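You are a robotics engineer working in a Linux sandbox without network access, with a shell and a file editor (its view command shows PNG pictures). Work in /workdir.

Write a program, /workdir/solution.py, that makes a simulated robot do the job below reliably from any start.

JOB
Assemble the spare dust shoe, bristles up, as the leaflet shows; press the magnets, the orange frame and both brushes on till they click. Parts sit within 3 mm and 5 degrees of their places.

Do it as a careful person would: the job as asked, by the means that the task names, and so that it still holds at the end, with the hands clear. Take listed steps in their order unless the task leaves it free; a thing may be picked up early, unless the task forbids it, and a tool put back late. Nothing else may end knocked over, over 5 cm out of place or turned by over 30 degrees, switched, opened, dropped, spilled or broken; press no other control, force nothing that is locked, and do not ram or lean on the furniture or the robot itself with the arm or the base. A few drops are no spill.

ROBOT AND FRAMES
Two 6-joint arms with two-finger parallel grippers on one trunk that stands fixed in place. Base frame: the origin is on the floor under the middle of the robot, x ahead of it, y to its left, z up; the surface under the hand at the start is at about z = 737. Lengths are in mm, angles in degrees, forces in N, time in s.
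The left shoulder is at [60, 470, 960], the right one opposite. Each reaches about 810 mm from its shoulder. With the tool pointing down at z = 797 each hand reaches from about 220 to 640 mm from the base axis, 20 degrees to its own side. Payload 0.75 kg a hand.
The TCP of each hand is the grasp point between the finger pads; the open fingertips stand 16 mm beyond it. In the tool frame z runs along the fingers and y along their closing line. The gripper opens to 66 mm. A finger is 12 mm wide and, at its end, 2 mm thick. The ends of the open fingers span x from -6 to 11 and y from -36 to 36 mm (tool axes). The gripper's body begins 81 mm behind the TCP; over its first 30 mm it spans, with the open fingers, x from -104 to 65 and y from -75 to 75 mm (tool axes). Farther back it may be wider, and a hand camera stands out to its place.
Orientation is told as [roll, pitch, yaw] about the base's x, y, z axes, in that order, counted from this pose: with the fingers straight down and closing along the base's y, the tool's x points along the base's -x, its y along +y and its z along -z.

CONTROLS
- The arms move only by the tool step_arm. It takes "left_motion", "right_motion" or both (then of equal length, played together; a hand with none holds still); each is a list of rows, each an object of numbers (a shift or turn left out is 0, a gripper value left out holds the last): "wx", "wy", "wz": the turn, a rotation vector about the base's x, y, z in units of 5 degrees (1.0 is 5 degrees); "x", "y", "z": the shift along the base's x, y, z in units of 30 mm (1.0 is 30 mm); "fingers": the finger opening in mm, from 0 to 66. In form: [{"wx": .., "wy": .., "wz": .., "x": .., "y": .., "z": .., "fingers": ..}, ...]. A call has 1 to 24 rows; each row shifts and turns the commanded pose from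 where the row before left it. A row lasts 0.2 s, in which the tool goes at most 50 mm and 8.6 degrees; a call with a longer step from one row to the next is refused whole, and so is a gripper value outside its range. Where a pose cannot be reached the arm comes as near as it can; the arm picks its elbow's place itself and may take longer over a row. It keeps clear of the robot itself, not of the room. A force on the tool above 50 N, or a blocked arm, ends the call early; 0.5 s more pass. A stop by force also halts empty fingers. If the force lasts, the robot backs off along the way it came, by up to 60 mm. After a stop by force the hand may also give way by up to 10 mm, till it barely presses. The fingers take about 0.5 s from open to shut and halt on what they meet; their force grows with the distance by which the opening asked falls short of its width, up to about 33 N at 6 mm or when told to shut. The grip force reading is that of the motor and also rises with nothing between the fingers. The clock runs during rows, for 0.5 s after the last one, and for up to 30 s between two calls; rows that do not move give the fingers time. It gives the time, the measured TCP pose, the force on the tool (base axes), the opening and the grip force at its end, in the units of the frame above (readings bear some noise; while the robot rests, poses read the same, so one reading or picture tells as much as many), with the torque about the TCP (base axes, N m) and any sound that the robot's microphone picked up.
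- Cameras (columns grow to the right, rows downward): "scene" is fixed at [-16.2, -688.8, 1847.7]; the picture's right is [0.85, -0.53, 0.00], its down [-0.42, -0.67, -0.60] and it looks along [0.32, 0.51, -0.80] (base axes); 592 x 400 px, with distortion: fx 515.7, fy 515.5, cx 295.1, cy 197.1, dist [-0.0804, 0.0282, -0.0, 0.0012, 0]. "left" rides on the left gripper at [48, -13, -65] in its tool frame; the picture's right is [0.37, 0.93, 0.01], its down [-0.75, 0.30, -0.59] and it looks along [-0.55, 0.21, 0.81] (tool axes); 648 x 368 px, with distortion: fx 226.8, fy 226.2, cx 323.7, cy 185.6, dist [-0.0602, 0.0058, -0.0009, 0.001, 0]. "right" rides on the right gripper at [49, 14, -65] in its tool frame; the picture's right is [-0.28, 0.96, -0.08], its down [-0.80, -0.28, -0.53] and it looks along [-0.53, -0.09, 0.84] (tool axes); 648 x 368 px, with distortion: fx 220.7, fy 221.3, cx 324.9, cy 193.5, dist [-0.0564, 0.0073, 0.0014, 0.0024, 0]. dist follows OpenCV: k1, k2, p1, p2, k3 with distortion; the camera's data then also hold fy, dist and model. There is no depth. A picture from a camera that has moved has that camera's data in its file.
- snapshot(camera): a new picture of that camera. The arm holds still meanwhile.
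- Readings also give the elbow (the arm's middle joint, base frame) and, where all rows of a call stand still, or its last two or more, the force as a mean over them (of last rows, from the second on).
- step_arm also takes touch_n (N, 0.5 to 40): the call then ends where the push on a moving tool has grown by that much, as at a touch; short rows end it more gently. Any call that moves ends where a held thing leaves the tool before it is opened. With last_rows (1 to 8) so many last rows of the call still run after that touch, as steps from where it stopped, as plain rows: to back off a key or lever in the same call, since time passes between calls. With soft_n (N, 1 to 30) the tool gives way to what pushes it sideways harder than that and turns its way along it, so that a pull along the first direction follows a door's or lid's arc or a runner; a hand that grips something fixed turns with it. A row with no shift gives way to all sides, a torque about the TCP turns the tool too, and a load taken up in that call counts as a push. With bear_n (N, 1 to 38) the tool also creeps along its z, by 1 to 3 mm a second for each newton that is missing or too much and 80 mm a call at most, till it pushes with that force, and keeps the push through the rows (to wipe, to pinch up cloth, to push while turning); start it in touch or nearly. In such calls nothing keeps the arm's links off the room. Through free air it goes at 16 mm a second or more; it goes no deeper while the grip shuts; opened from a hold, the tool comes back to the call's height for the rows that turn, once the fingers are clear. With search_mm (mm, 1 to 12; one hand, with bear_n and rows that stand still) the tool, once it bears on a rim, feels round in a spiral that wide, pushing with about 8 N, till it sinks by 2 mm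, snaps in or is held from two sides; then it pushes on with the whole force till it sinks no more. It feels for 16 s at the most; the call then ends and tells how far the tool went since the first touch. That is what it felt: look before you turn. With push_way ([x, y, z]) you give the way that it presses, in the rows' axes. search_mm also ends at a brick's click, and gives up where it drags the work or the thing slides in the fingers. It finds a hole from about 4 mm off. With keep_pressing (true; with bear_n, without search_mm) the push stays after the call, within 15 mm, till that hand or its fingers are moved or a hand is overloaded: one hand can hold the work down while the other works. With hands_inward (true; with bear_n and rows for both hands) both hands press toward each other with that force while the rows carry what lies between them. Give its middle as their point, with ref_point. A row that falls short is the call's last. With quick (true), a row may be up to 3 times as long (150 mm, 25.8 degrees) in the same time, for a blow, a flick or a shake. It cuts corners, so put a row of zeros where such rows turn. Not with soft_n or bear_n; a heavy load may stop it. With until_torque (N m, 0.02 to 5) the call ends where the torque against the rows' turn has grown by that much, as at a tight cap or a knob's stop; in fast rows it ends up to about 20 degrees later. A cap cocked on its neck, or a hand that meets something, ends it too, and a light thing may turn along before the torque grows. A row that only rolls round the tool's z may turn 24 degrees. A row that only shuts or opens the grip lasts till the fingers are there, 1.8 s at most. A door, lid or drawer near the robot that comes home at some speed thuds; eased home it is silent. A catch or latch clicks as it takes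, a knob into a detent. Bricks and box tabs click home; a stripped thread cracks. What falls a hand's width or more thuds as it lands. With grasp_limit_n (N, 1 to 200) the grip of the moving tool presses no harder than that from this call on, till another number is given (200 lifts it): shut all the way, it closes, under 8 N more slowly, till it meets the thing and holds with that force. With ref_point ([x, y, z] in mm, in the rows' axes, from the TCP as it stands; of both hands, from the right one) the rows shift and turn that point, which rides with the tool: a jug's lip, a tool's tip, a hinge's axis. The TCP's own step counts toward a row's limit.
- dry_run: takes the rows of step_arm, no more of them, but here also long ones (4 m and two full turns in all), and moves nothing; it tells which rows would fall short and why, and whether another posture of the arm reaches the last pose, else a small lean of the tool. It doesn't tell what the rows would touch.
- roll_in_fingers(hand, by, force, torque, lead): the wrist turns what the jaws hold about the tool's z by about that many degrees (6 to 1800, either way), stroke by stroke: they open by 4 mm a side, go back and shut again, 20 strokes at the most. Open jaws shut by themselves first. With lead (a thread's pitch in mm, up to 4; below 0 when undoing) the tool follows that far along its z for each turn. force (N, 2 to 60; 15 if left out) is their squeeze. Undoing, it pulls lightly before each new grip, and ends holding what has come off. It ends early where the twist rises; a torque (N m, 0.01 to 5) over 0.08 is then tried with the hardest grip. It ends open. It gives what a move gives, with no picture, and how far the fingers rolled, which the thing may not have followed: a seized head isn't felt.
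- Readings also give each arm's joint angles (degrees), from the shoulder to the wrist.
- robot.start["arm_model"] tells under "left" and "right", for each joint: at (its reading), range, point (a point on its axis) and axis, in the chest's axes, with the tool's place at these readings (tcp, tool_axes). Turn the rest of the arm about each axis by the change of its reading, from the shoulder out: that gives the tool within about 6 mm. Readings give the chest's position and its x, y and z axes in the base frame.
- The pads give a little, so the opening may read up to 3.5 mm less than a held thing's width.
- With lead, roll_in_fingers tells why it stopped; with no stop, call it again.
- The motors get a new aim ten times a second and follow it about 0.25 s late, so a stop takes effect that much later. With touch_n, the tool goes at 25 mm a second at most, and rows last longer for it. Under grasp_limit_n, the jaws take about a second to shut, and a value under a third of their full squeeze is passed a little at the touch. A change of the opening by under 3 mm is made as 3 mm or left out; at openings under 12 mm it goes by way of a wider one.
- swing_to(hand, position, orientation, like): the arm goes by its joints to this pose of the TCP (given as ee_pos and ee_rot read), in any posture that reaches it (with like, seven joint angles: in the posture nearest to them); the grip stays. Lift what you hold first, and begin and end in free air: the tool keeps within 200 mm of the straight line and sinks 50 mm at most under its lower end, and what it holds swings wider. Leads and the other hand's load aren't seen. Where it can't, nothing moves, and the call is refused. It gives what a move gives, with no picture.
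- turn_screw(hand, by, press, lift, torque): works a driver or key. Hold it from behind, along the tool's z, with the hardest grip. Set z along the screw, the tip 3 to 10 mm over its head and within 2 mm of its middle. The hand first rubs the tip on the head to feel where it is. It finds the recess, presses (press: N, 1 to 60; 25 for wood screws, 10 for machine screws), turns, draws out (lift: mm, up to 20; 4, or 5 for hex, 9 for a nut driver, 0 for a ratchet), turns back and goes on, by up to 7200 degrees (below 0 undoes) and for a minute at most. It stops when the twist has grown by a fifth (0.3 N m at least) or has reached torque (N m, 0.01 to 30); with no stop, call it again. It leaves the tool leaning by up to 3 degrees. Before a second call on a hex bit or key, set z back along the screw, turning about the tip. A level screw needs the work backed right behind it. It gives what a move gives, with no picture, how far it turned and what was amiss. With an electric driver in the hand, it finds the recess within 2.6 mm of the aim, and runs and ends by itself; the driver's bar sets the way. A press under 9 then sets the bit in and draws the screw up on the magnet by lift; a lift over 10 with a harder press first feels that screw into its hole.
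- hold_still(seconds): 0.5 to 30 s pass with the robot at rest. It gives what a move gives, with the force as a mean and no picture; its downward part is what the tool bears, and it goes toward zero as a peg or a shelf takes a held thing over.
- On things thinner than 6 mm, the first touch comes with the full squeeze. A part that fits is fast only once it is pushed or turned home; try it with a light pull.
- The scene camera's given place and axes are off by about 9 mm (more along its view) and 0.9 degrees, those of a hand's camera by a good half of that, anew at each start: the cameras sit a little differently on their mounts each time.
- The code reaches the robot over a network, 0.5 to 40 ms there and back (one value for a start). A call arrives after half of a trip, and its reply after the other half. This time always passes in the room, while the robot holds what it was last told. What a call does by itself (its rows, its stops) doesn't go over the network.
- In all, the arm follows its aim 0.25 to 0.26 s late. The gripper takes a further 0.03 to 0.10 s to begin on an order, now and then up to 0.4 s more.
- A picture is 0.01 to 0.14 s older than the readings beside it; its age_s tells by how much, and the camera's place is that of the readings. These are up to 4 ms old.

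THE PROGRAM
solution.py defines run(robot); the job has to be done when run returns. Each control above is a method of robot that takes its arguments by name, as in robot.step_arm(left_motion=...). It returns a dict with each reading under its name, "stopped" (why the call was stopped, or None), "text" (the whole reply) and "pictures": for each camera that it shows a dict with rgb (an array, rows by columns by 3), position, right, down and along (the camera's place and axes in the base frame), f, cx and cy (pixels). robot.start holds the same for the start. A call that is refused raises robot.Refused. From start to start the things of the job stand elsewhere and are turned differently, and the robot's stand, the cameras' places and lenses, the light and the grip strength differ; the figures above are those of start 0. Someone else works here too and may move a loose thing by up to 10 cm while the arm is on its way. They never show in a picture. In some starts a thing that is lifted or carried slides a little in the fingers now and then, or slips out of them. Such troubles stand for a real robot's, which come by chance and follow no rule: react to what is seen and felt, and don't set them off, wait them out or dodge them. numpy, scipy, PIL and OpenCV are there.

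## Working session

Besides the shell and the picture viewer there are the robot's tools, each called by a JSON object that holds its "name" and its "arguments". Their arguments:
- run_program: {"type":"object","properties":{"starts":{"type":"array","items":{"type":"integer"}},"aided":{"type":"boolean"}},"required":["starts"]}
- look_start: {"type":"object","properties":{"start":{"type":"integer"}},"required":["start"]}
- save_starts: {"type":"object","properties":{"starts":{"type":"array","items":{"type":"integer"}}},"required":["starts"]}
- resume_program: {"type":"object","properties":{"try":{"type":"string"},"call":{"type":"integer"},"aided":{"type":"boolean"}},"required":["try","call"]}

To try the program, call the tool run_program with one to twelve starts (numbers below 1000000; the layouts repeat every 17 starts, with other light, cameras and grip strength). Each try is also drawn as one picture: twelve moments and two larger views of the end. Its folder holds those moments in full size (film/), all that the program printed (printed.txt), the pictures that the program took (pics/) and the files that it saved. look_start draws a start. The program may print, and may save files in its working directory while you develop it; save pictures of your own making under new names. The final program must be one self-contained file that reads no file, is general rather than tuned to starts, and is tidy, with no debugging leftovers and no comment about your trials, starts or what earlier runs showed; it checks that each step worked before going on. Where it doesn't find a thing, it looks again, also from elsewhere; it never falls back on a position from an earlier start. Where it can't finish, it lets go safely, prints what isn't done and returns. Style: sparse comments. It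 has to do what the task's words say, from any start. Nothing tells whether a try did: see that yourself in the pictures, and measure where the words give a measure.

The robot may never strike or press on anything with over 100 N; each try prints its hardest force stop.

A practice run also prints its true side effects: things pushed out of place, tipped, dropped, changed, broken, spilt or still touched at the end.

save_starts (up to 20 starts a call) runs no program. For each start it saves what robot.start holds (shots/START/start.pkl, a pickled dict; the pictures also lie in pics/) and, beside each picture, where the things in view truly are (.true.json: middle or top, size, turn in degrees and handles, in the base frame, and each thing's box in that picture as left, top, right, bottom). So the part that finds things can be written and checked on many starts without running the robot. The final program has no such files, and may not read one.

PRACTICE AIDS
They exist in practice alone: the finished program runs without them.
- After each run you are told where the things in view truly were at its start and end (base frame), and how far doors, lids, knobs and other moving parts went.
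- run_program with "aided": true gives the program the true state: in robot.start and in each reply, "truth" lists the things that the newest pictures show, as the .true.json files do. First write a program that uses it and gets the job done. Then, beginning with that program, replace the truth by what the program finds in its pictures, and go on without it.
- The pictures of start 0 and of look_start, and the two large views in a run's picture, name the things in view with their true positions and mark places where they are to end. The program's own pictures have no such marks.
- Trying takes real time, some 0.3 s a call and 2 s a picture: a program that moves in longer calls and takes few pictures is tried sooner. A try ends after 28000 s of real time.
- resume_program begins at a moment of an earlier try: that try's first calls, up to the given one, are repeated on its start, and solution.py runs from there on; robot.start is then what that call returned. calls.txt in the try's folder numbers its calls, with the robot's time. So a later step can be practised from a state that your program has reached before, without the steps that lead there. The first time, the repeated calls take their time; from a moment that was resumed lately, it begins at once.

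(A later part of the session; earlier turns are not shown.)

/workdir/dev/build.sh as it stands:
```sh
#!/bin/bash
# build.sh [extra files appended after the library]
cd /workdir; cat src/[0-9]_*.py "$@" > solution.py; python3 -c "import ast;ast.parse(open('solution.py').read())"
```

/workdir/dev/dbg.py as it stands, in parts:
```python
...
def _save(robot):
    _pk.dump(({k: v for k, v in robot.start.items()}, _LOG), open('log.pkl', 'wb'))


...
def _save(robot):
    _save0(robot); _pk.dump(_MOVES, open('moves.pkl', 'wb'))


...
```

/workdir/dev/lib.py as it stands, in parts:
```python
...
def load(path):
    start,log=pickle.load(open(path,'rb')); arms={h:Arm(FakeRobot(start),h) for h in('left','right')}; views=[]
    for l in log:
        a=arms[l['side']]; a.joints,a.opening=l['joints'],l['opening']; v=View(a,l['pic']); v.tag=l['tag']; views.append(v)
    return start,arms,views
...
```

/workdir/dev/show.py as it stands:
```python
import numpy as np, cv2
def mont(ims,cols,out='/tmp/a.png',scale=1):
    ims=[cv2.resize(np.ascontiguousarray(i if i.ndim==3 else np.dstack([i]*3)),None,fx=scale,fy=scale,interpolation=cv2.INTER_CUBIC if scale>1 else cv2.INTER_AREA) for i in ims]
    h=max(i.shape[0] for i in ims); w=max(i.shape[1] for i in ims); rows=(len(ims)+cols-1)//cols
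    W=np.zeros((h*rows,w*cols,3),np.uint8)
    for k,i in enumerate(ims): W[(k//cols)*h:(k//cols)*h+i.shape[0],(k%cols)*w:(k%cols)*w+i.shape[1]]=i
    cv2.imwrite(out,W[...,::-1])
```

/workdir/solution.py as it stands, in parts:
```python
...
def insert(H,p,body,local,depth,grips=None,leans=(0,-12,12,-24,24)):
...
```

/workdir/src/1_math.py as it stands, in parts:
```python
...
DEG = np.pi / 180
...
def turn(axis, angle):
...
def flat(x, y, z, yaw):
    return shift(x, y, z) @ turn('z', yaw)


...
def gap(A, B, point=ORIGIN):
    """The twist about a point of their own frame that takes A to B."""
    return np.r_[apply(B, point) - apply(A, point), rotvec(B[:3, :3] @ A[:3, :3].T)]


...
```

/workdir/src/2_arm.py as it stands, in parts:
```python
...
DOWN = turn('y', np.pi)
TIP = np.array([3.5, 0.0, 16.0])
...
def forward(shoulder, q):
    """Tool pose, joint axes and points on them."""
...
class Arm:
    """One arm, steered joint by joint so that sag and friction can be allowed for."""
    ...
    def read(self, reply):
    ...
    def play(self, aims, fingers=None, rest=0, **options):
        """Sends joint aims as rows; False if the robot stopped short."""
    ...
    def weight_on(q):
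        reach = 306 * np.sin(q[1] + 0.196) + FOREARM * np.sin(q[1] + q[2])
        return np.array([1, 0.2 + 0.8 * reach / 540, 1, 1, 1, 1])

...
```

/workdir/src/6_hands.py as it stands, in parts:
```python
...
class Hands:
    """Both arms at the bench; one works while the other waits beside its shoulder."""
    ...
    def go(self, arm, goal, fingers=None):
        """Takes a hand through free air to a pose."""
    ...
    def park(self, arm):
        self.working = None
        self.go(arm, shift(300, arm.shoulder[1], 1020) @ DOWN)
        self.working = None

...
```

View /tmp/a.png

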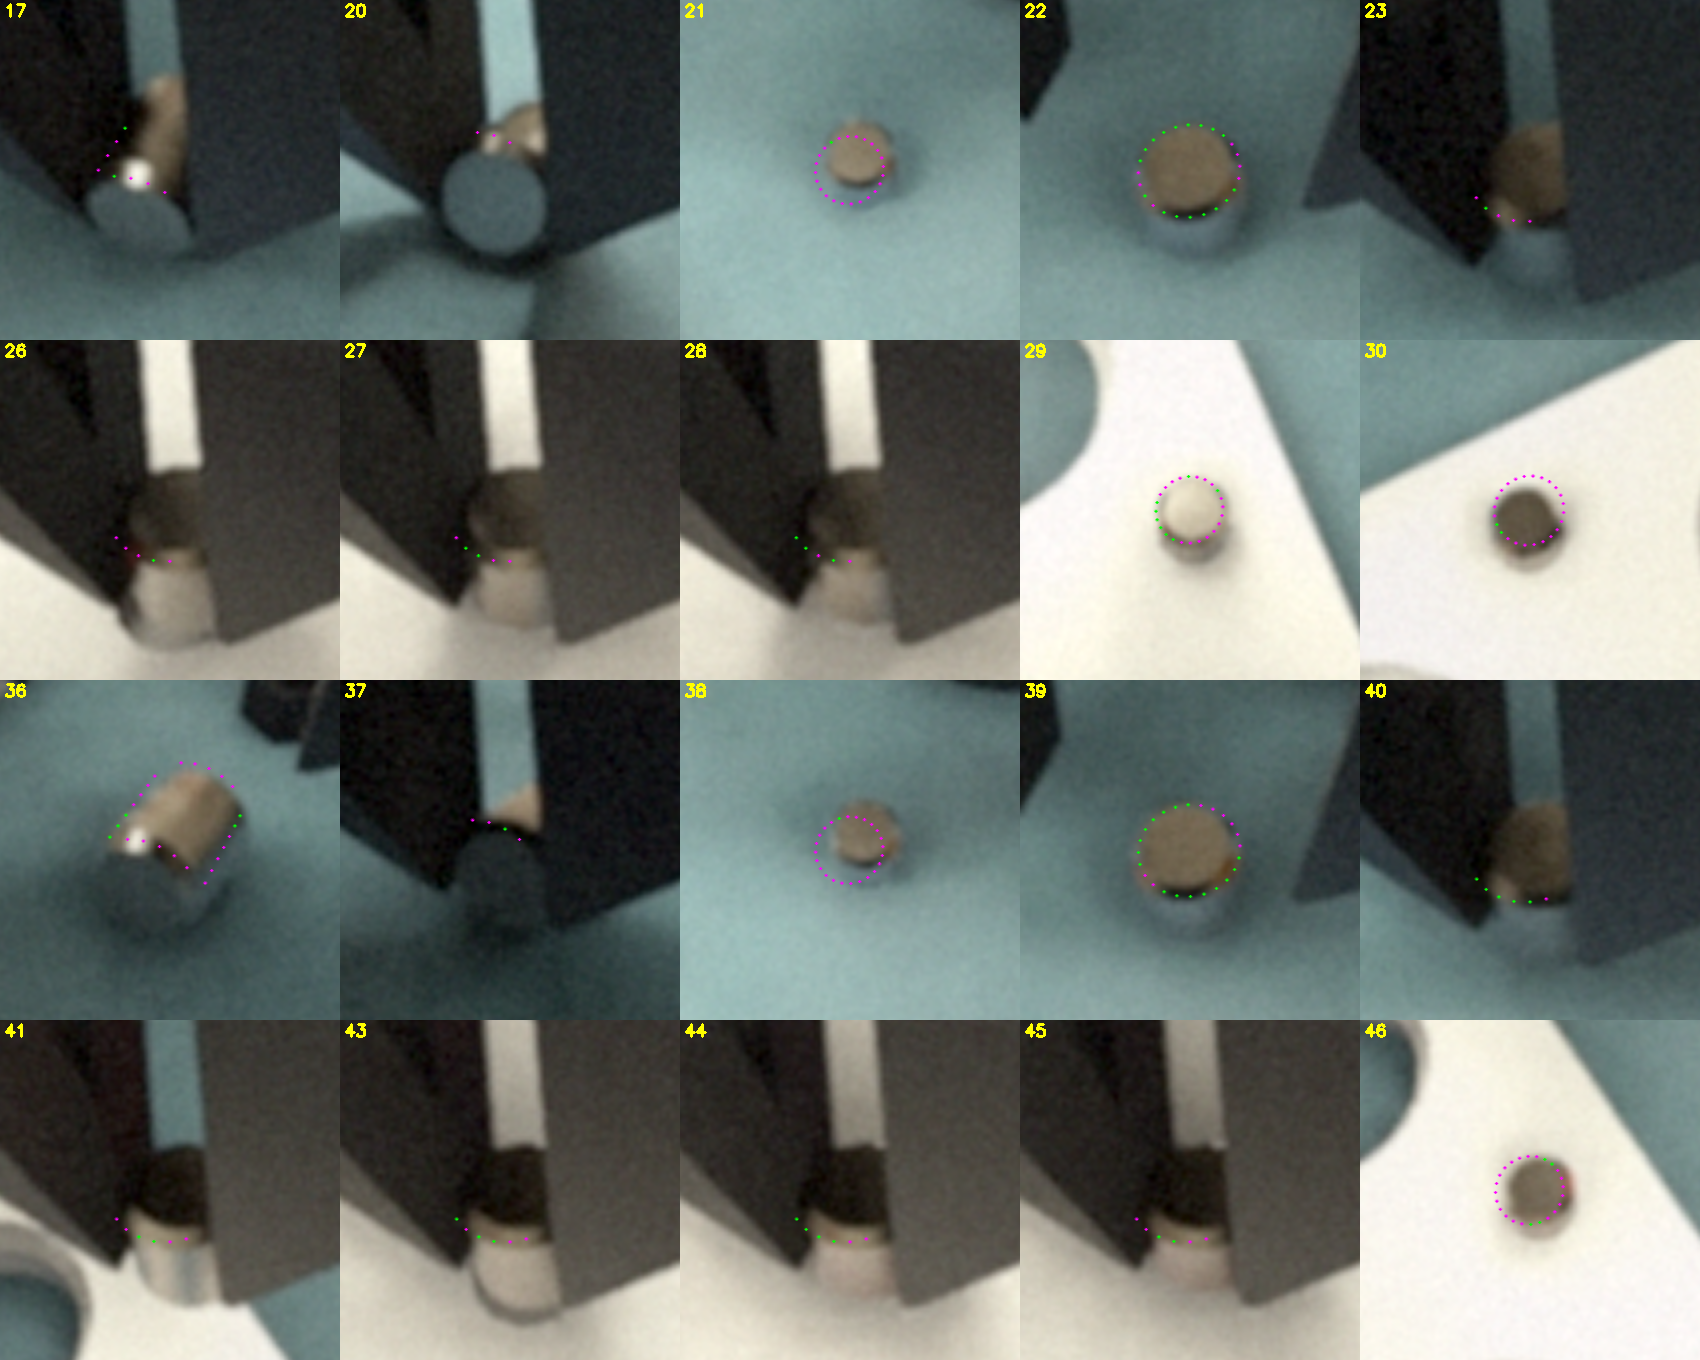

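```bash
cd /workdir && grep -nE " (23[89]|24[0-3]|36[4-9]|37[01])\.[0-9]" runs/011_start12/calls.txt | cut -c1-220 | head -20; head -3 runs/011_start12/calls.txt | cut -c1-200; cat > /tmp/m.py <<'E'
import sys; sys.path.insert(0,'/workdir/dev')
from lib import *
M=pickle.load(open(glob.glob(f'/workdir/runs/{sys.argv[1]}*/moves.pkl')[0],'rb'))
for i in range(int(sys.argv[2]),int(sys.argv[3])):
    m=M[i]; w=Arm.weight_on(m['q'])
    print(i,m['view'],len(m['aims']),''.join('-0+'[int(h)+1] for h in m['heading']),'lead',(m['aim']-m['q'])/DEG/w,'dq',(m['q']-M[i-1]['q'])/DEG,'est',m['lead'][:3,0]/DEG,m['lead'][:5,1]/DEG)
E
python3 /tmp/m.py 011 50 80
```

```text
137:137 238.6 s step_arm
138:138 239.5 s step_arm
139:139 240.4 s step_arm
140:140 241.7 s step_arm
141:141 243.1 s step_arm
221:221 364.4 s step_arm
222:222 365.5 s step_arm
223:223 366.6 s step_arm
224:224 367.6 s hold_still
225:225 367.6 s snapshot
226:226 368.8 s step_arm
227:227 370.1 s step_arm
1 2.7 s step_arm
2 7.0 s step_arm
3 11.0 s step_arm
50 26 3 -+-+-- lead [-0.51 -1.59 -0.18  0.28  0.11 -0.65] dq [-0.23  1.71 -1.28  0.6   0.31 -0.3 ] est [-0.14 -1.92 -0.61] [-0.    0.75  0.24  0.16 -0.12]
51 26 4 -++--+ lead [-0.56 -1.51  0.27  0.24  0.14 -0.33] dq [-0.18 -0.24  0.08 -0.32 -0.3   0.38] est [-0.27 -2.06 -0.41] [ 0.1   0.73  0.09  0.15 -0.01]
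52 26 4 -+++-- lead [-0.61 -1.55  0.45  0.25  0.14 -0.89] dq [-0.03 -0.02  0.09  0.29 -0.1  -0.1 ] est [-0.31 -2.11 -0.26] [0.13 0.73 0.22 0.08 0.03]
53 26 4 -++--- lead [-0.61 -1.8   0.5   0.27  0.19 -0.92] dq [-0.05  0.22  0.11 -0.19 -0.09 -0.  ] est [-0.35 -2.15 -0.17] [0.15 0.72 0.29 0.06 0.05]
54 26 4 -+++-- lead [-0.6  -1.77  0.61  0.3   0.18 -0.85] dq [-0.04 -0.11 -0.01  0.1  -0.01 -0.09] est [-0.37 -2.22 -0.11] [0.16 0.72 0.33 0.06 0.05]
55 27 2 -++--+ lead [-0.51 -1.51  0.83  0.09 -0.03 -0.23] dq [-0.08  0.19  0.11  0.09 -0.57 -0.  ] est [-0.38 -2.27 -0.05] [0.17 0.71 0.36 0.06 0.06]
56 27 5 +++--+ lead [-0.17 -1.36  0.54  0.17  0.01 -0.43] dq [-0.01 -0.16  0.29 -0.08 -0.04  0.2 ] est [-0.38 -2.27 -0.05] [0.17 0.71 0.36 0.06 0.06]
57 27 5 +++--- lead [-0.1  -0.9  -0.72  0.08  1.1  -0.61] dq [-0.   -0.28  0.83  0.09 -0.87 -0.29] est [-0.38 -2.27 -0.05] [0.17 0.71 0.36 0.06 0.06]
58 27 6 +++--+ lead [-0.15 -1.18 -0.28  0.09  0.78 -0.41] dq [-0.01 -0.21  0.59 -0.01 -0.2   0.3 ] est [-0.38 -2.27 -0.05] [0.17 0.71 0.36 0.06 0.06]
59 28 1 +++--+ lead [-0.16 -1.45  0.34  0.09 -0.03 -0.41] dq [0.01 0.17 0.   0.   0.01 0.  ] est [-0.38 -2.27 -0.05] [0.17 0.71 0.36 0.06 0.06]
60 28 2 +++--+ lead [-0.39 -0.68  0.56  0.3   0.53 -0.56] dq [ 0.01 -0.09  0.18  0.01 -0.22  0.  ] est [-0.38 -2.27 -0.05] [0.17 0.71 0.36 0.06 0.06]
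61 28 2 +++--+ lead [-0.37  0.02  1.14  0.24  0.38 -0.55] dq [-0.01 -0.01  0.03  0.09 -0.06 -0.01] est [-0.38 -2.27 -0.05] [0.17 0.71 0.36 0.06 0.06]
62 29 2 +++--+ lead [-0.31 -2.27 -0.05  0.17  0.32 -0.56] dq [-0.08  0.   -0.01  0.11 -0.02 -0.  ] est [-0.38 -2.27 -0.05] [0.17 0.71 0.36 0.06 0.06]
63 29 0 +++--+ lead [-0.31 -2.28 -0.03  0.35  0.44 -0.55] dq [ 0.01  0.01 -0.02 -0.18 -0.12 -0.01] est [-0.38 -2.27 -0.05] [0.17 0.71 0.36 0.06 0.06]
64 29 7 +---++ lead [-0.27 -2.69 -1.34  0.37  0.78 -0.57] dq [-0.05 -5.43 -3.69 -0.02  9.33  0.01] est [-0.38 -2.27 -0.05] [0.17 0.71 0.36 0.06 0.06]
65 29 0 +---++ lead [-0.27 -2.4  -1.41  0.36  1.2  -0.57] dq [ 0.   -0.31  0.07  0.01 -0.42  0.  ] est [-0.38 -2.13 -0.37] [0.17 0.6  0.5  0.06 0.15]
66 30 16 -+--++ lead [-0.3  -1.58 -0.24 -0.25  0.3   0.28] dq [-0.32  2.6  -4.49  0.37  2.61 95.6 ] est [-0.38 -2.13 -0.37] [0.17 0.6  0.5  0.06 0.15]
67 30 5 +++--+ lead [ 0.1  -1.48 -0.21 -0.11  0.39 -0.22] dq [ 0.05  2.72  4.82 -0.48 -7.    0.79] est [-0.23 -2.14 -0.2 ] [0.15 0.59 0.44 0.14 0.11]
68 30 2 ++---- lead [ 0.09 -1.63 -0.12 -0.02 -0.2  -0.69] dq [ 0.15  0.81 -0.71 -0.09 -0.31 -0.31] est [-0.14 -2.12 -0.34] [0.19 0.6  0.38 0.14 0.09]
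69 30 4 ++++-+ lead [ 0.07 -1.6   0.03 -0.22  0.57  0.01] dq [ 0.04 -0.07  0.68  0.49 -0.93  0.  ] est [-0.12 -2.15 -0.19] [0.2  0.59 0.32 0.14 0.14]
70 30 4 +++--+ lead [ 0.06 -1.63  0.42 -0.27  0.25  0.04] dq [ 0.    0.02 -0.42 -0.3   0.42 -0.  ] est [-0.12 -2.15 -0.21] [0.2  0.59 0.31 0.06 0.11]
71 30 4 +++--+ lead [ 0.08 -1.39 -0.5  -0.01  0.46  0.15] dq [-0.02 -0.27  1.   -0.3  -0.21 -0.09] est [-0.12 -2.17 -0.16] [0.2  0.58 0.33 0.07 0.11]
72 30 4 ++++-+ lead [ 0.06 -1.57 -0.18 -0.17 -0.01 -0.32] dq [ 0.02  0.24 -0.47  0.32  0.51  0.51] est [-0.12 -2.13 -0.26] [0.2  0.59 0.29 0.05 0.1 ]
73 30 1 ++---- lead [ 0.07 -1.83  0.33 -0.17 -0.37 -0.58] dq [-0.01  0.6  -0.97 -0.11 -0.16 -0.5 ] est [-0.12 -2.14 -0.29] [0.2  0.59 0.28 0.03 0.11]
74 30 1 +-+--+ lead [ 0.06 -2.77  0.6  -0.09  0.11  0.11] dq [ 0.01 -0.01  0.38 -0.08 -0.82  0.  ] est [-0.12 -2.14 -0.29] [0.2  0.59 0.28 0.03 0.11]
75 30 2 +++--+ lead [-0.11 -0.94  0.25 -0.2   0.15 -0.37] dq [-0.01  0.05  0.08  0.07  0.21 -0.03] est [-0.12 -2.14 -0.29] [0.2  0.59 0.28 0.03 0.11]
76 30 2 +++--+ lead [-0.13 -0.38  0.99 -0.14  0.04 -0.4 ] dq [ 0.01  0.14 -0.29  0.01  0.3   0.  ] est [-0.12 -2.14 -0.29] [0.2  0.59 0.28 0.03 0.11]
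77 30 2 +++--+ lead [-0.14  0.4   1.06 -0.14  0.32 -0.4 ] dq [ 0.01 -0.    0.    0.    0.    0.  ] est [-0.12 -2.14 -0.29] [0.2  0.59 0.28 0.03 0.11]
78 30 2 +++--+ lead [-0.14  1.05  1.42 -0.14  0.31 -0.4 ] dq [ 0.01 -0.    0.    0.    0.    0.  ] est [-0.12 -2.14 -0.29] [0.2  0.59 0.28 0.03 0.11]
79 30 2 +++--+ lead [-0.13  1.74  1.68 -0.13  0.38 -0.4 ] dq [ 0.01 -0.04  0.09  0.   -0.08  0.  ] est [-0.12 -2.14 -0.29] [0.2  0.59 0.28 0.03 0.11]
```

```bash
cd /workdir && cat > dev/x_2r.py <<'E'
def run(robot):
    try:
        H=Hands(robot)
        for arm in H.arms: H.park(arm)
        arm=H.arms[0]; T=flat(520,290,785,0)@DOWN; H.go(arm,T); q0=arm.joints.copy(); a0=arm.aim.copy(); P0=arm.pose; out=open('o.txt','w')
        az=q0[0]; R=turn('z',-az)[:3,:3]
        def swing(a):
            G=forward(arm.told_shoulder,a)[0]; like=np.insert(a*arm.signs/DEG,2,0)
            r=robot.swing_to(hand=arm.side,position=G[:3,3].tolist(),orientation=Rotation.from_matrix(G[:3,:3]@DOWN[:3,:3].T).as_euler('xyz',True).tolist(),like=like.tolist())
            arm.read(r); arm.aim=a; return r['time']
        up=a0+np.array([0,-2.6,0,0,1.9,0])*DEG
        def test(tag,f,n=8):
            r=[]
            for _ in range(n): f(); r.append(np.r_[(arm.joints-q0)/DEG,R@gap(P0,arm.pose,TIP)[:3]])
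            r=np.array(r); print(tag,'sd',r[1:].std(0),'mean',r[1:].mean(0),'\n    radial',r[:,6],file=out)
        test('plain',lambda:arm.play([up,(up+a0)/2,a0],rest=1))
        test('soft',lambda:arm.play([up,(up+a0)/2,a0],rest=1,soft_n=30))
        test('soft 1row',lambda:arm.play([up,a0],rest=1,soft_n=30))
        test('soft norest',lambda:(arm.play([up,a0],soft_n=30),arm.read(robot.hold_still(seconds=.5))))
        test('quick',lambda:(arm.play([up],rest=1,quick=True),arm.play([a0],rest=1,quick=True)))
        try:
            test('swing',lambda:(swing(up),swing(a0)),6)
            for j in (4,3,2,0):
              for sg in(1,-1):
                r=[]
                for k in range(10): t=swing(arm.aim+sg*np.eye(6)[j]*(.1 if j!=2 else .2)*DEG); r.append((arm.aim-arm.joints)[j]/DEG)
                print('swing j',j,np.array(r),t,file=out)
        except robot.Refused as e: print(e,file=out)
    finally: _save(robot); out.close()
E
dev/build.sh dev/dbg.py dev/x_2r.py
```

```text
(no output)
```

{"name": "run_program", "arguments": {"starts": [12], "aided": true}}

```text
start 12: the program ran to its end; ended at 138 s after 151 calls; force stops 0; side effects: none; picture: runs/012_start12/film.png
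truly, at the start (base frame, mm): dust shoe body middle [425.0, 59.0, 754.0], turned -85.0 degrees; spindle collar middle [433.0, 383.0, 757.0], turned 68.0 degrees; hose grille middle [290.0, -46.0, 756.0], turned 4.0 degrees; magnet plug middle [331.0, -162.0, 752.0], turned 116.0 degrees; magnet plug middle [473.0, 202.0, 752.0], turned -138.0 degrees; brush frame middle [300.0, 94.0, 754.0], turned -90.0 degrees; wide brush middle [362.0, 289.0, 768.0], turned 40.0 degrees; narrow brush middle [396.0, -121.0, 768.0], turned -60.0 degrees; jog wheel middle [341.0, 484.0, 757.0], turned -72.0 degrees; selector knob middle [500.0, 479.0, 757.0], turned -111.0 degrees; crank handle middle [506.0, 546.0, 756.0], turned -39.0 degrees; selector knob middle [547.0, 515.0, 757.0], turned -48.0 degrees; leaflet middle [644.0, 98.0, 878.0], turned -94.0 degrees; front shell middle [419.0, 634.0, 752.0], turned -99.0 degrees; controller case middle [416.0, 728.0, 756.0], turned -96.0 degrees
truly, at the end (base frame, mm): dust shoe body middle [425.0, 59.0, 754.0], turned -85.0 degrees; spindle collar middle [433.0, 383.0, 757.0], turned 68.0 degrees; hose grille middle [290.0, -46.0, 756.0], turned 4.0 degrees; magnet plug middle [331.0, -162.0, 752.0], turned 116.0 degrees; magnet plug middle [473.0, 202.0, 752.0], turned -138.0 degrees; brush frame middle [300.0, 94.0, 754.0], turned -90.0 degrees; wide brush middle [362.0, 289.0, 768.0], turned 40.0 degrees; narrow brush middle [396.0, -121.0, 768.0], turned -60.0 degrees; selector knob middle [500.0, 479.0, 757.0], turned -111.0 degrees; leaflet middle [644.0, 98.0, 878.0], turned -94.0 degrees; selector knob middle [547.0, 515.0, 757.0], turned -48.0 degrees; crank handle middle [506.0, 546.0, 756.0], turned -39.0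 degrees; jog wheel middle [341.0, 484.0, 757.0], turned -72.0 degrees; front shell middle [419.0, 634.0, 752.0], turned -99.0 degrees; leaflet middle [692.0, 703.0, 878.0], turned -93.0 degrees
```

```bash
cd /workdir && cat runs/012_start12/o.txt
```

```text
plain sd [0.01 0.09 0.02 0.04 0.09 0.01 0.49 0.09 0.83] mean [-0.02 -0.5   0.03 -0.14 -0.5  -0.2   3.34 -0.64  4.18] 
    radial [3.62 3.36 3.84 3.44 3.61 2.49 2.76 3.85]
soft sd [0.01 0.08 0.04 0.07 0.13 0.   0.89 0.23 0.79] mean [-0.01 -0.46  0.09 -0.19 -0.42 -0.12  2.55 -0.72  3.61] 
    radial [4.11 4.23 3.05 2.76 1.36 2.76 1.9  1.81]
soft 1row sd [0.01 0.09 0.01 0.05 0.24 0.01 1.16 0.25 0.78] mean [ 0.01 -0.45  0.12 -0.24 -0.39 -0.1   2.15 -0.67  3.31] 
    radial [ 2.16 -0.04  1.02  1.83  2.83  3.19  3.17  3.01]
soft norest sd [0.01 0.05 0.01 0.05 0.11 0.   0.56 0.12 0.42] mean [ 0.   -0.38  0.12 -0.27 -0.29 -0.1   1.61 -0.84  2.8 ] 
    radial [3.49 1.65 1.1  1.44 2.68 0.8  1.75 1.88]
quick sd [0.01 0.21 0.08 0.1  0.21 0.04 0.91 0.32 1.53] mean [ 0.08 -0.41  0.15 -0.19 -0.3   0.02  1.52  0.09  2.85] 
    radial [1.07 0.69 0.42 1.49 3.37 1.89 1.81 0.98]
swing sd [0.01 0.06 0.03 0.06 0.12 0.04 0.6  0.25 0.52] mean [ 0.1  -1.61  0.81 -0.12 -0.3  -0.23  1.1   0.45 10.34] 
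    radial [2.41 1.61 0.9  0.94 0.19 1.89]
swing j 4 [ 0.2   0.3   0.38  0.5  -0.3  -0.2  -0.1   0.    0.12  0.22] 87.9
swing j 4 [ 0.12  0.02 -0.08 -0.18 -0.28 -0.47 -0.21 -0.31 -0.41 -0.11] 95.0
swing j 3 [ 0.3   0.4   0.5  -0.09  0.01  0.11  0.21  0.31  0.3   0.4 ] 102.0
swing j 3 [ 0.3   0.2   0.1   0.   -0.09  0.02  0.01 -0.09  0.01 -0.09] 109.1
swing j 2 [-0.28 -0.09 -0.1  -0.2  -0.07 -0.2  -0.17 -0.38 -0.17 -0.05] 116.3
swing j 2 [-0.23 -0.39 -0.61 -0.81 -0.72 -0.53 -0.68 -0.9  -0.86 -0.67] 123.4
swing j 0 [0.03 0.13 0.23 0.3  0.29 0.29 0.32 0.23 0.3  0.35] 130.5
swing j 0 [ 0.25  0.14  0.04 -0.08 -0.19 -0.29 -0.19 -0.29 -0.23 -0.2 ] 137.6
```

```bash
cd /workdir && ls -la . src dev && wc -l src/* && cat src/1_math.py src/2_arm.py
```

```text
.:
total 96
drwxr-xr-x  8 agent agent  4096 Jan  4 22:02 .
drwxr-xr-x 22 root  root   4096 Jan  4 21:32 ..
drwxr-xr-x  2 agent agent  4096 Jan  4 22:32 dev
drwxr-xr-x  2 agent agent  4096 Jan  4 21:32 pics
drwxr-xr-x 24 agent agent  4096 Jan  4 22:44 runs
drwxr-xr-x 19 agent agent  4096 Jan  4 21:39 shots
-rw-r--r--  1 agent agent 60568 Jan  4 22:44 solution.py
drwxr-xr-x  2 agent agent  4096 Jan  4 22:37 src
drwxr-xr-x  3 agent agent  4096 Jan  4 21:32 start0

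dev:
total 200
drwxr-xr-x 2 agent agent  4096 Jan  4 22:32 .
drwxr-xr-x 8 agent agent  4096 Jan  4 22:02 ..
-rw-r--r-- 1 agent agent 36144 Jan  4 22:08 all_truth.pkl
-rw-r--r-- 1 agent agent  3713 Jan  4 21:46 base0.py
-rw-r--r-- 1 agent agent  1375 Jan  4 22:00 bias.py
-rwxr-xr-x 1 agent agent   178 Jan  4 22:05 build.sh
-rw-r--r-- 1 agent agent   789 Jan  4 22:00 cal1.py
-rw-r--r-- 1 agent agent   842 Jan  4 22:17 cal_0.pkl
-rw-r--r-- 1 agent agent   842 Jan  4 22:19 cal_10.pkl
-rw-r--r-- 1 agent agent   842 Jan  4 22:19 cal_12.pkl
-rw-r--r-- 1 agent agent   842 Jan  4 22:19 cal_13.pkl
-rw-r--r-- 1 agent agent   842 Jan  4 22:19 cal_14.pkl
-rw-r--r-- 1 agent agent   842 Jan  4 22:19 cal_15.pkl
-rw-r--r-- 1 agent agent   842 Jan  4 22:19 cal_16.pkl
-rw-r--r-- 1 agent agent   842 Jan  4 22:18 cal_2.pkl
-rw-r--r-- 1 agent agent   842 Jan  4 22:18 cal_3.pkl
-rw-r--r-- 1 agent agent   842 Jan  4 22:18 cal_5.pkl
-rw-r--r-- 1 agent agent   842 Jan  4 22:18 cal_6.pkl
-rw-r--r-- 1 agent agent   842 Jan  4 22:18 cal_7.pkl
-rw-r--r-- 1 agent agent  2958 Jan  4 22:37 dbg.py
-rw-r--r-- 1 agent agent  1922 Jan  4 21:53 fitbody.py
-rw-r--r-- 1 agent agent  3633 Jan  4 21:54 fitfing.py
-rw-r--r-- 1 agent agent  1989 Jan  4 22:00 fitframe.py
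-rw-r--r-- 1 agent agent  2514 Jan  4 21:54 fitkin.py
-rw-r--r-- 1 agent agent  2937 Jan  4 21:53 geo0.py
-rw-r--r-- 1 agent agent   444 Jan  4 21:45 kin0.py
-rw-r--r-- 1 agent agent  2288 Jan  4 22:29 lib.py
-rw-r--r-- 1 agent agent   662 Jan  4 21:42 mont.py
-rw-r--r-- 1 agent agent  1620 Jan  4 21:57 plotresp.py
-rw-r--r-- 1 agent agent  1241 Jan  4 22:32 pm.py
-rw-r--r-- 1 agent agent   683 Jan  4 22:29 see.py
-rw-r--r-- 1 agent agent   524 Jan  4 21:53 show.py
-rw-r--r-- 1 agent agent  1455 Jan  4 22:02 t1.py
-rw-r--r-- 1 agent agent  1164 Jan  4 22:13 t2.py
-rw-r--r-- 1 agent agent  1072 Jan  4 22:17 t3.py
-rw-r--r-- 1 agent agent  1513 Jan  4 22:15 t4.py
-rw-r--r-- 1 agent agent   741 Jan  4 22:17 t5.py
-rw-r--r-- 1 agent agent  1004 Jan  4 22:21 t6.py
-rw-r--r-- 1 agent agent  3286 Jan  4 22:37 x_1.py
-rw-r--r-- 1 agent agent   363 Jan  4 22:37 x_1r.py
-rw-r--r-- 1 agent agent  1746 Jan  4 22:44 x_2r.py
-rw-r--r-- 1 agent agent  1627 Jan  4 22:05 x_survey.py

src:
total 76
drwxr-xr-x 2 agent agent  4096 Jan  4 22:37 .
drwxr-xr-x 8 agent agent  4096 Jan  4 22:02 ..
-rw-r--r-- 1 agent agent  2414 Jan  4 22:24 1_math.py
-rw-r--r-- 1 agent agent  8775 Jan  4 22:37 2_arm.py
-rw-r--r-- 1 agent agent 11992 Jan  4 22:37 3_shapes.py
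-rw-r--r-- 1 agent agent 14730 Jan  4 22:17 4_vision.py
-rw-r--r-- 1 agent agent  7308 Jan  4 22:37 5_bench.py
-rw-r--r-- 1 agent agent  6432 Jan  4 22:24 6_hands.py
-rw-r--r-- 1 agent agent  4213 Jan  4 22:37 7_handling.py
  101 src/1_math.py
  178 src/2_arm.py
  298 src/3_shapes.py
  271 src/4_vision.py
  132 src/5_bench.py
  132 src/6_hands.py
   88 src/7_handling.py
 1200 total
"""Assembles the spare dust shoe: magnets, collar and grille, frame, brushes.

Lengths are in mm, angles in radians, poses are 4 x 4 matrices.
"""
import itertools
from copy import copy
from functools import cached_property

import cv2
import numpy as np
from scipy.ndimage import gaussian_filter1d, maximum_filter1d
from scipy.optimize import least_squares
from scipy.spatial.transform import Rotation

DEG = np.pi / 180
UP = np.array([0.0, 0.0, 1.0])
ORIGIN = np.zeros(3)
RANDOM = np.random.default_rng(0)


class Failed(Exception):
    """A step did not work; it may be tried again."""


# ---------------------------------------------------------------- poses

def rot(vector):
    return cv2.Rodrigues(np.array(vector, float))[0]


def rotvec(matrix):
    return Rotation.from_matrix(matrix).as_rotvec()


def pose(rotation, position):
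    T = np.eye(4)
    T[:3, :3], T[:3, 3] = rotation, position
    return T


def shift(x, y, z):
    x, y, z = np.broadcast_arrays(x, y, z)
    T = np.tile(np.eye(4), x.shape + (1, 1))
    T[..., 0, 3], T[..., 1, 3], T[..., 2, 3] = x, y, z
    return T


def turn(axis, angle):
    i, j = {'x': (1, 2), 'y': (2, 0), 'z': (0, 1)}[axis]
    T = np.tile(np.eye(4), np.shape(angle) + (1, 1))
    T[..., i, i] = T[..., j, j] = np.cos(angle)
    T[..., j, i] = np.sin(angle)
    T[..., i, j] = -T[..., j, i]
    return T


def flat(x, y, z, yaw):
    return shift(x, y, z) @ turn('z', yaw)


def raised(T, height):
    return shift(0, 0, height) @ T


def yaw_of(T):
    return np.arctan2(T[..., 1, 0], T[..., 0, 0])


def tilt_of(T):
    return np.arccos(np.clip(np.abs(T[..., 2, 2]), 0, 1))


def wrap(angle, period=2 * np.pi):
    return (angle + period / 2) % period - period / 2


def apply(T, points):
    points = np.asarray(points, float)
    if points.ndim == 1:
        return T[..., :3, :3] @ points + T[..., :3, 3]
    return points @ np.swapaxes(T[..., :3, :3], -1, -2) + T[..., None, :3, 3]


def twisted(T, twist, point):
    """T shifted and turned (base axes) about a point given in its own frame."""
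    R = rot(twist[3:]) @ T[:3, :3]
    return pose(R, apply(T, point) + twist[:3] - R @ point)


def gap(A, B, point=ORIGIN):
    """The twist about a point of their own frame that takes A to B."""
    return np.r_[apply(B, point) - apply(A, point), rotvec(B[:3, :3] @ A[:3, :3].T)]


def norm(v):
    return np.linalg.norm(v, axis=-1)


inv = np.linalg.inv


# ---------------------------------------------------------------- arms

DOWN = turn('y', np.pi)
TIP = np.array([3.5, 0.0, 16.0])
UPPER_ARM, FOREARM, HAND = np.array([59.55, 0.0, 300.0]), 300.0, 199.74
JOINT_LOW = np.array([-170, -60, 36, -100, 14, -170]) * DEG
JOINT_HIGH = np.array([170, 65, 155, 100, 121, 170]) * DEG
DEAD_BAND = np.array([0.25, 0.80, 0.50, 0.12, 0.10, 0.30]) * DEG
JITTER = np.array([0.08, 0.13, 0.15, 0.10, 0.16, 0.20]) * DEG
SAG = np.array([0.0, -1.5, -0.35, 0.0, 0.0, 0.0]) * DEG
STIFFNESS = np.array([110.0, 240.0, 230.0, 40.0, 100.0, 25.0]) * 1000


def forward(shoulder, q):
    """Tool pose, joint axes and points on them."""
    R1 = rot([0, 0, q[0]])
    R2 = R1 @ rot([0, q[1], 0])
    R3 = R2 @ rot([0, q[2], 0])
    R4 = R3 @ rot([0, 0, q[3]])
    R6 = R4 @ rot([0, q[4], 0]) @ rot([0, 0, q[5]])
    elbow = shoulder + R2 @ UPPER_ARM
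    wrist = elbow + FOREARM * R3[:, 2]
    axes = np.array([UP, R1[:, 1], R1[:, 1], R3[:, 2], R4[:, 1], R6[:, 2]])
    return pose(R6, wrist + HAND * R6[:, 2]), axes, np.array([shoulder, shoulder, elbow, wrist, wrist, wrist])


def backward(shoulder, T):
    """Joint angles for one tool pose or many; out of reach, the elbow comes out straight."""
    wrist = T[..., :3, 3] - HAND * T[..., :3, 2] - shoulder
    upper, crook = norm(UPPER_ARM), np.arctan2(UPPER_ARM[0], UPPER_ARM[2])
    bend = np.arccos(np.clip((norm(wrist) ** 2 - upper ** 2 - FOREARM ** 2) / (2 * upper * FOREARM), -1, 1))
    waist = np.arctan2(wrist[..., 1], wrist[..., 0])
    lean = (np.arctan2(norm(wrist[..., :2]), wrist[..., 2]) - crook
            - np.arctan2(FOREARM * np.sin(bend), upper + FOREARM * np.cos(bend)))
    M = turn('y', -(lean + bend + crook)) @ turn('z', -waist) @ T
    return np.stack([waist, lean, bend + crook, np.arctan2(M[..., 1, 2], M[..., 0, 2]),
                     np.arccos(np.clip(M[..., 2, 2], -1, 1)), np.arctan2(M[..., 2, 1], -M[..., 2, 0])], -1)


def in_range(q, margin=0.0):
    return ((q > JOINT_LOW + margin) & (q < JOINT_HIGH - margin)).all(-1)


def camera_pose(picture):
    U, _, V = np.linalg.svd(np.array([picture['right'], picture['down'], picture['along']], float).T)
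    return pose(U @ V, picture['position'])


class Arm:
    """One arm, steered joint by joint so that sag and friction can be allowed for."""

    def __init__(self, robot, side):
        self.robot, self.side = robot, side
        start = robot.start
        self.told_shoulder = np.round(start['chest position']) + start['arm_model'][side]['point'][1]
        self.shoulder = self.told_shoulder
        self.signs = np.array([-1, 1, 1, -1, 1, -1] if side == 'left' else [1] * 6)
        self.offsets = np.zeros(6)
        self.clicks = 0
        self.load = None
        self.read(start)
        self.mount = inv(self.pose) @ camera_pose(start['pictures'][side])
        self.aim = backward(self.shoulder, pose(DOWN[:3, :3], self.pose[:3, 3] + 12 * UP))
        self.lead = np.c_[SAG, DEAD_BAND]
        self.doubt = np.array([np.diag([0.5 * DEG, 0.2 * band + 0.03 * DEG]) ** 2 for band in DEAD_BAND])
        self.heading = np.zeros(6)

    def read(self, reply):
        def value(name):
            return np.array(reply[f'{self.side}_{name}'], float)

        q = value('joint angles')[[0, 1, 3, 4, 5, 6]] * self.signs * DEG
        told = pose(Rotation.from_euler('xyz', value('ee_rot') * DEG).as_matrix() @ DOWN[:3, :3], value('ee_pos'))
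        T, axes, points = forward(self.told_shoulder, q)
        weight = 1 / np.repeat([0.12, 0.06 * DEG], 3)
        J = np.c_[np.cross(axes, T[:3, 3] - points), axes].T * weight[:, None]
        self.joints = q + np.linalg.solve(J.T @ J + np.eye(6) / (0.03 * DEG) ** 2, J.T @ (gap(T, told) * weight))
        self.opening = float(value('opening'))
        self.force, self.torque = value('contact_force'), value('ft_torque') * 1000
        self.clicks += reply['text'].count('click')

    @property
    def pose(self):
        return forward(self.shoulder, self.joints + self.offsets)[0]

    def solve(self, T):
        return backward(self.shoulder, T) - self.offsets

    def jacobian(self, point):
        T, axes, points = forward(self.shoulder, self.joints + self.offsets)
        return np.c_[np.cross(axes, apply(T, point) - points), axes].T

    def play(self, aims, fingers=None, rest=0, **options):
        """Sends joint aims as rows; False if the robot stopped short."""
        rows, last = [], forward(self.shoulder, self.aim)[0]
        for aim in aims:
            T = forward(self.shoulder, aim)[0]
            step = gap(last, T)
            count = int(max(norm(step[:3]) / 48, norm(step[3:]) / (8.3 * DEG))) + 1
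            step = step / count / np.repeat([30, 5 * DEG], 3)
            rows += [dict(zip(('x', 'y', 'z', 'wx', 'wy', 'wz'), map(float, step))) for _ in range(count)]
            last, self.aim = T, aim
        rows += [{'x': 0.0} for _ in range(rest)]
        if fingers is not None:
            rows[0]['fingers'] = float(np.clip(fingers, 0, 66))
        for first in range(0, len(rows), 24):
            reply = self.robot.step_arm(**{f'{self.side}_motion': rows[first:first + 24]}, **options)
            self.read(reply)
            if reply['stopped']:
                self.aim = self.aim_for(self.joints, 0)
                self.doubt[:, 0, 0] += DEG ** 2
                return False
        return True

    def aim_for(self, q, heading):
        """The aim that brings the joints to rest at q when they come from the given side."""
        return q + (self.lead[:, 0] + heading * self.lead[:, 1]) * self.weight_on(q)

    @staticmethod
    def weight_on(q):
        reach = 306 * np.sin(q[1] + 0.196) + FOREARM * np.sin(q[1] + q[2])
        return np.array([1, 0.2 + 0.8 * reach / 540, 1, 1, 1, 1])

    def follow(self, path, free=True, **options):
        """Runs through joint positions; in free air it learns how far each joint trails its aim."""
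        aims, before, last, heading = [], self.joints, self.joints.copy(), self.heading.copy()
        moved, turning = np.zeros(6, bool), before
        for q in path:
            moving = np.abs(q - last) > 0.03 * DEG
            turning = np.where(moving & (np.sign(q - last) != heading), last, turning)
            heading[moving], last[moving] = np.sign(q - last)[moving], q[moving]
            moved |= moving
            aims.append(np.where(moved, self.aim_for(last, heading), self.aim))
        self.heading = heading
        done = self.play(aims, **options)
        self.doubt += np.diag([1, 0.1]) * (0.02 * DEG + 0.006 * np.abs(self.joints - before)[:5].max()) ** 2
        if done and free:
            error = (self.aim - self.aim_for(self.joints, heading)) / self.weight_on(self.joints)
            slid = (self.joints - turning) * heading > 0.2 * DEG
            for j in np.nonzero(moved & (slid | (error * heading > 0)))[0]:
                way = np.array([1, heading[j]])
                gain = self.doubt[j] @ way / (way @ self.doubt[j] @ way + JITTER[j] ** 2)
                self.lead[j] += gain * np.clip(error[j], -DEG, DEG)
                self.doubt[j] -= np.outer(gain, way @ self.doubt[j])
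        return done

    def line(self, *goals, point=TIP, pace=12.0, **options):
        """Moves a point of the tool straight from goal pose to goal pose, pace mm a row."""
        poses = []
        for start, goal in zip((self.pose,) + goals, goals):
            twist = gap(start, goal, point)
            count = int(max(norm(twist[:3]) / pace, norm(twist[3:]) / (0.4 * pace * DEG))) + 1
            poses += [twisted(start, twist * (k + 1) / count, point) for k in range(count)]
        path = self.solve(np.array(poses))
        if not in_range(path, -6 * DEG).all():
            raise Failed(f'the {self.side} arm does not reach')
        return self.follow(path, rest=1, **options)

    def settle(self, goal, point=TIP, within=0.5, tries=5):
        """Comes down to a pose, again and again until the point is in place."""
        for attempt in range(tries):
            self.line(*[raised(goal, 7)][:attempt], goal, point=point, pace=5)
            error = gap(self.pose, goal, point)
            if norm(error[:2]) < within and abs(error[2]) < 2 * within:
                return

    def bear(self, force, point=TIP, rest=1):
        """Pushes straight down with this force from where the tool stands."""
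        torque = self.jacobian(point)[2] * -force
        heading = np.clip(torque / 1500, -1, 1)
        aim = self.aim_for(self.joints, heading) + torque / STIFFNESS
        self.heading = np.where(np.abs(heading) > 0.5, np.sign(heading), self.heading)
        return self.play([(self.aim + aim) / 2, aim], rest=rest)

    def fingers(self, opening, **options):
        return self.play([], fingers=opening, rest=3, **options)
```

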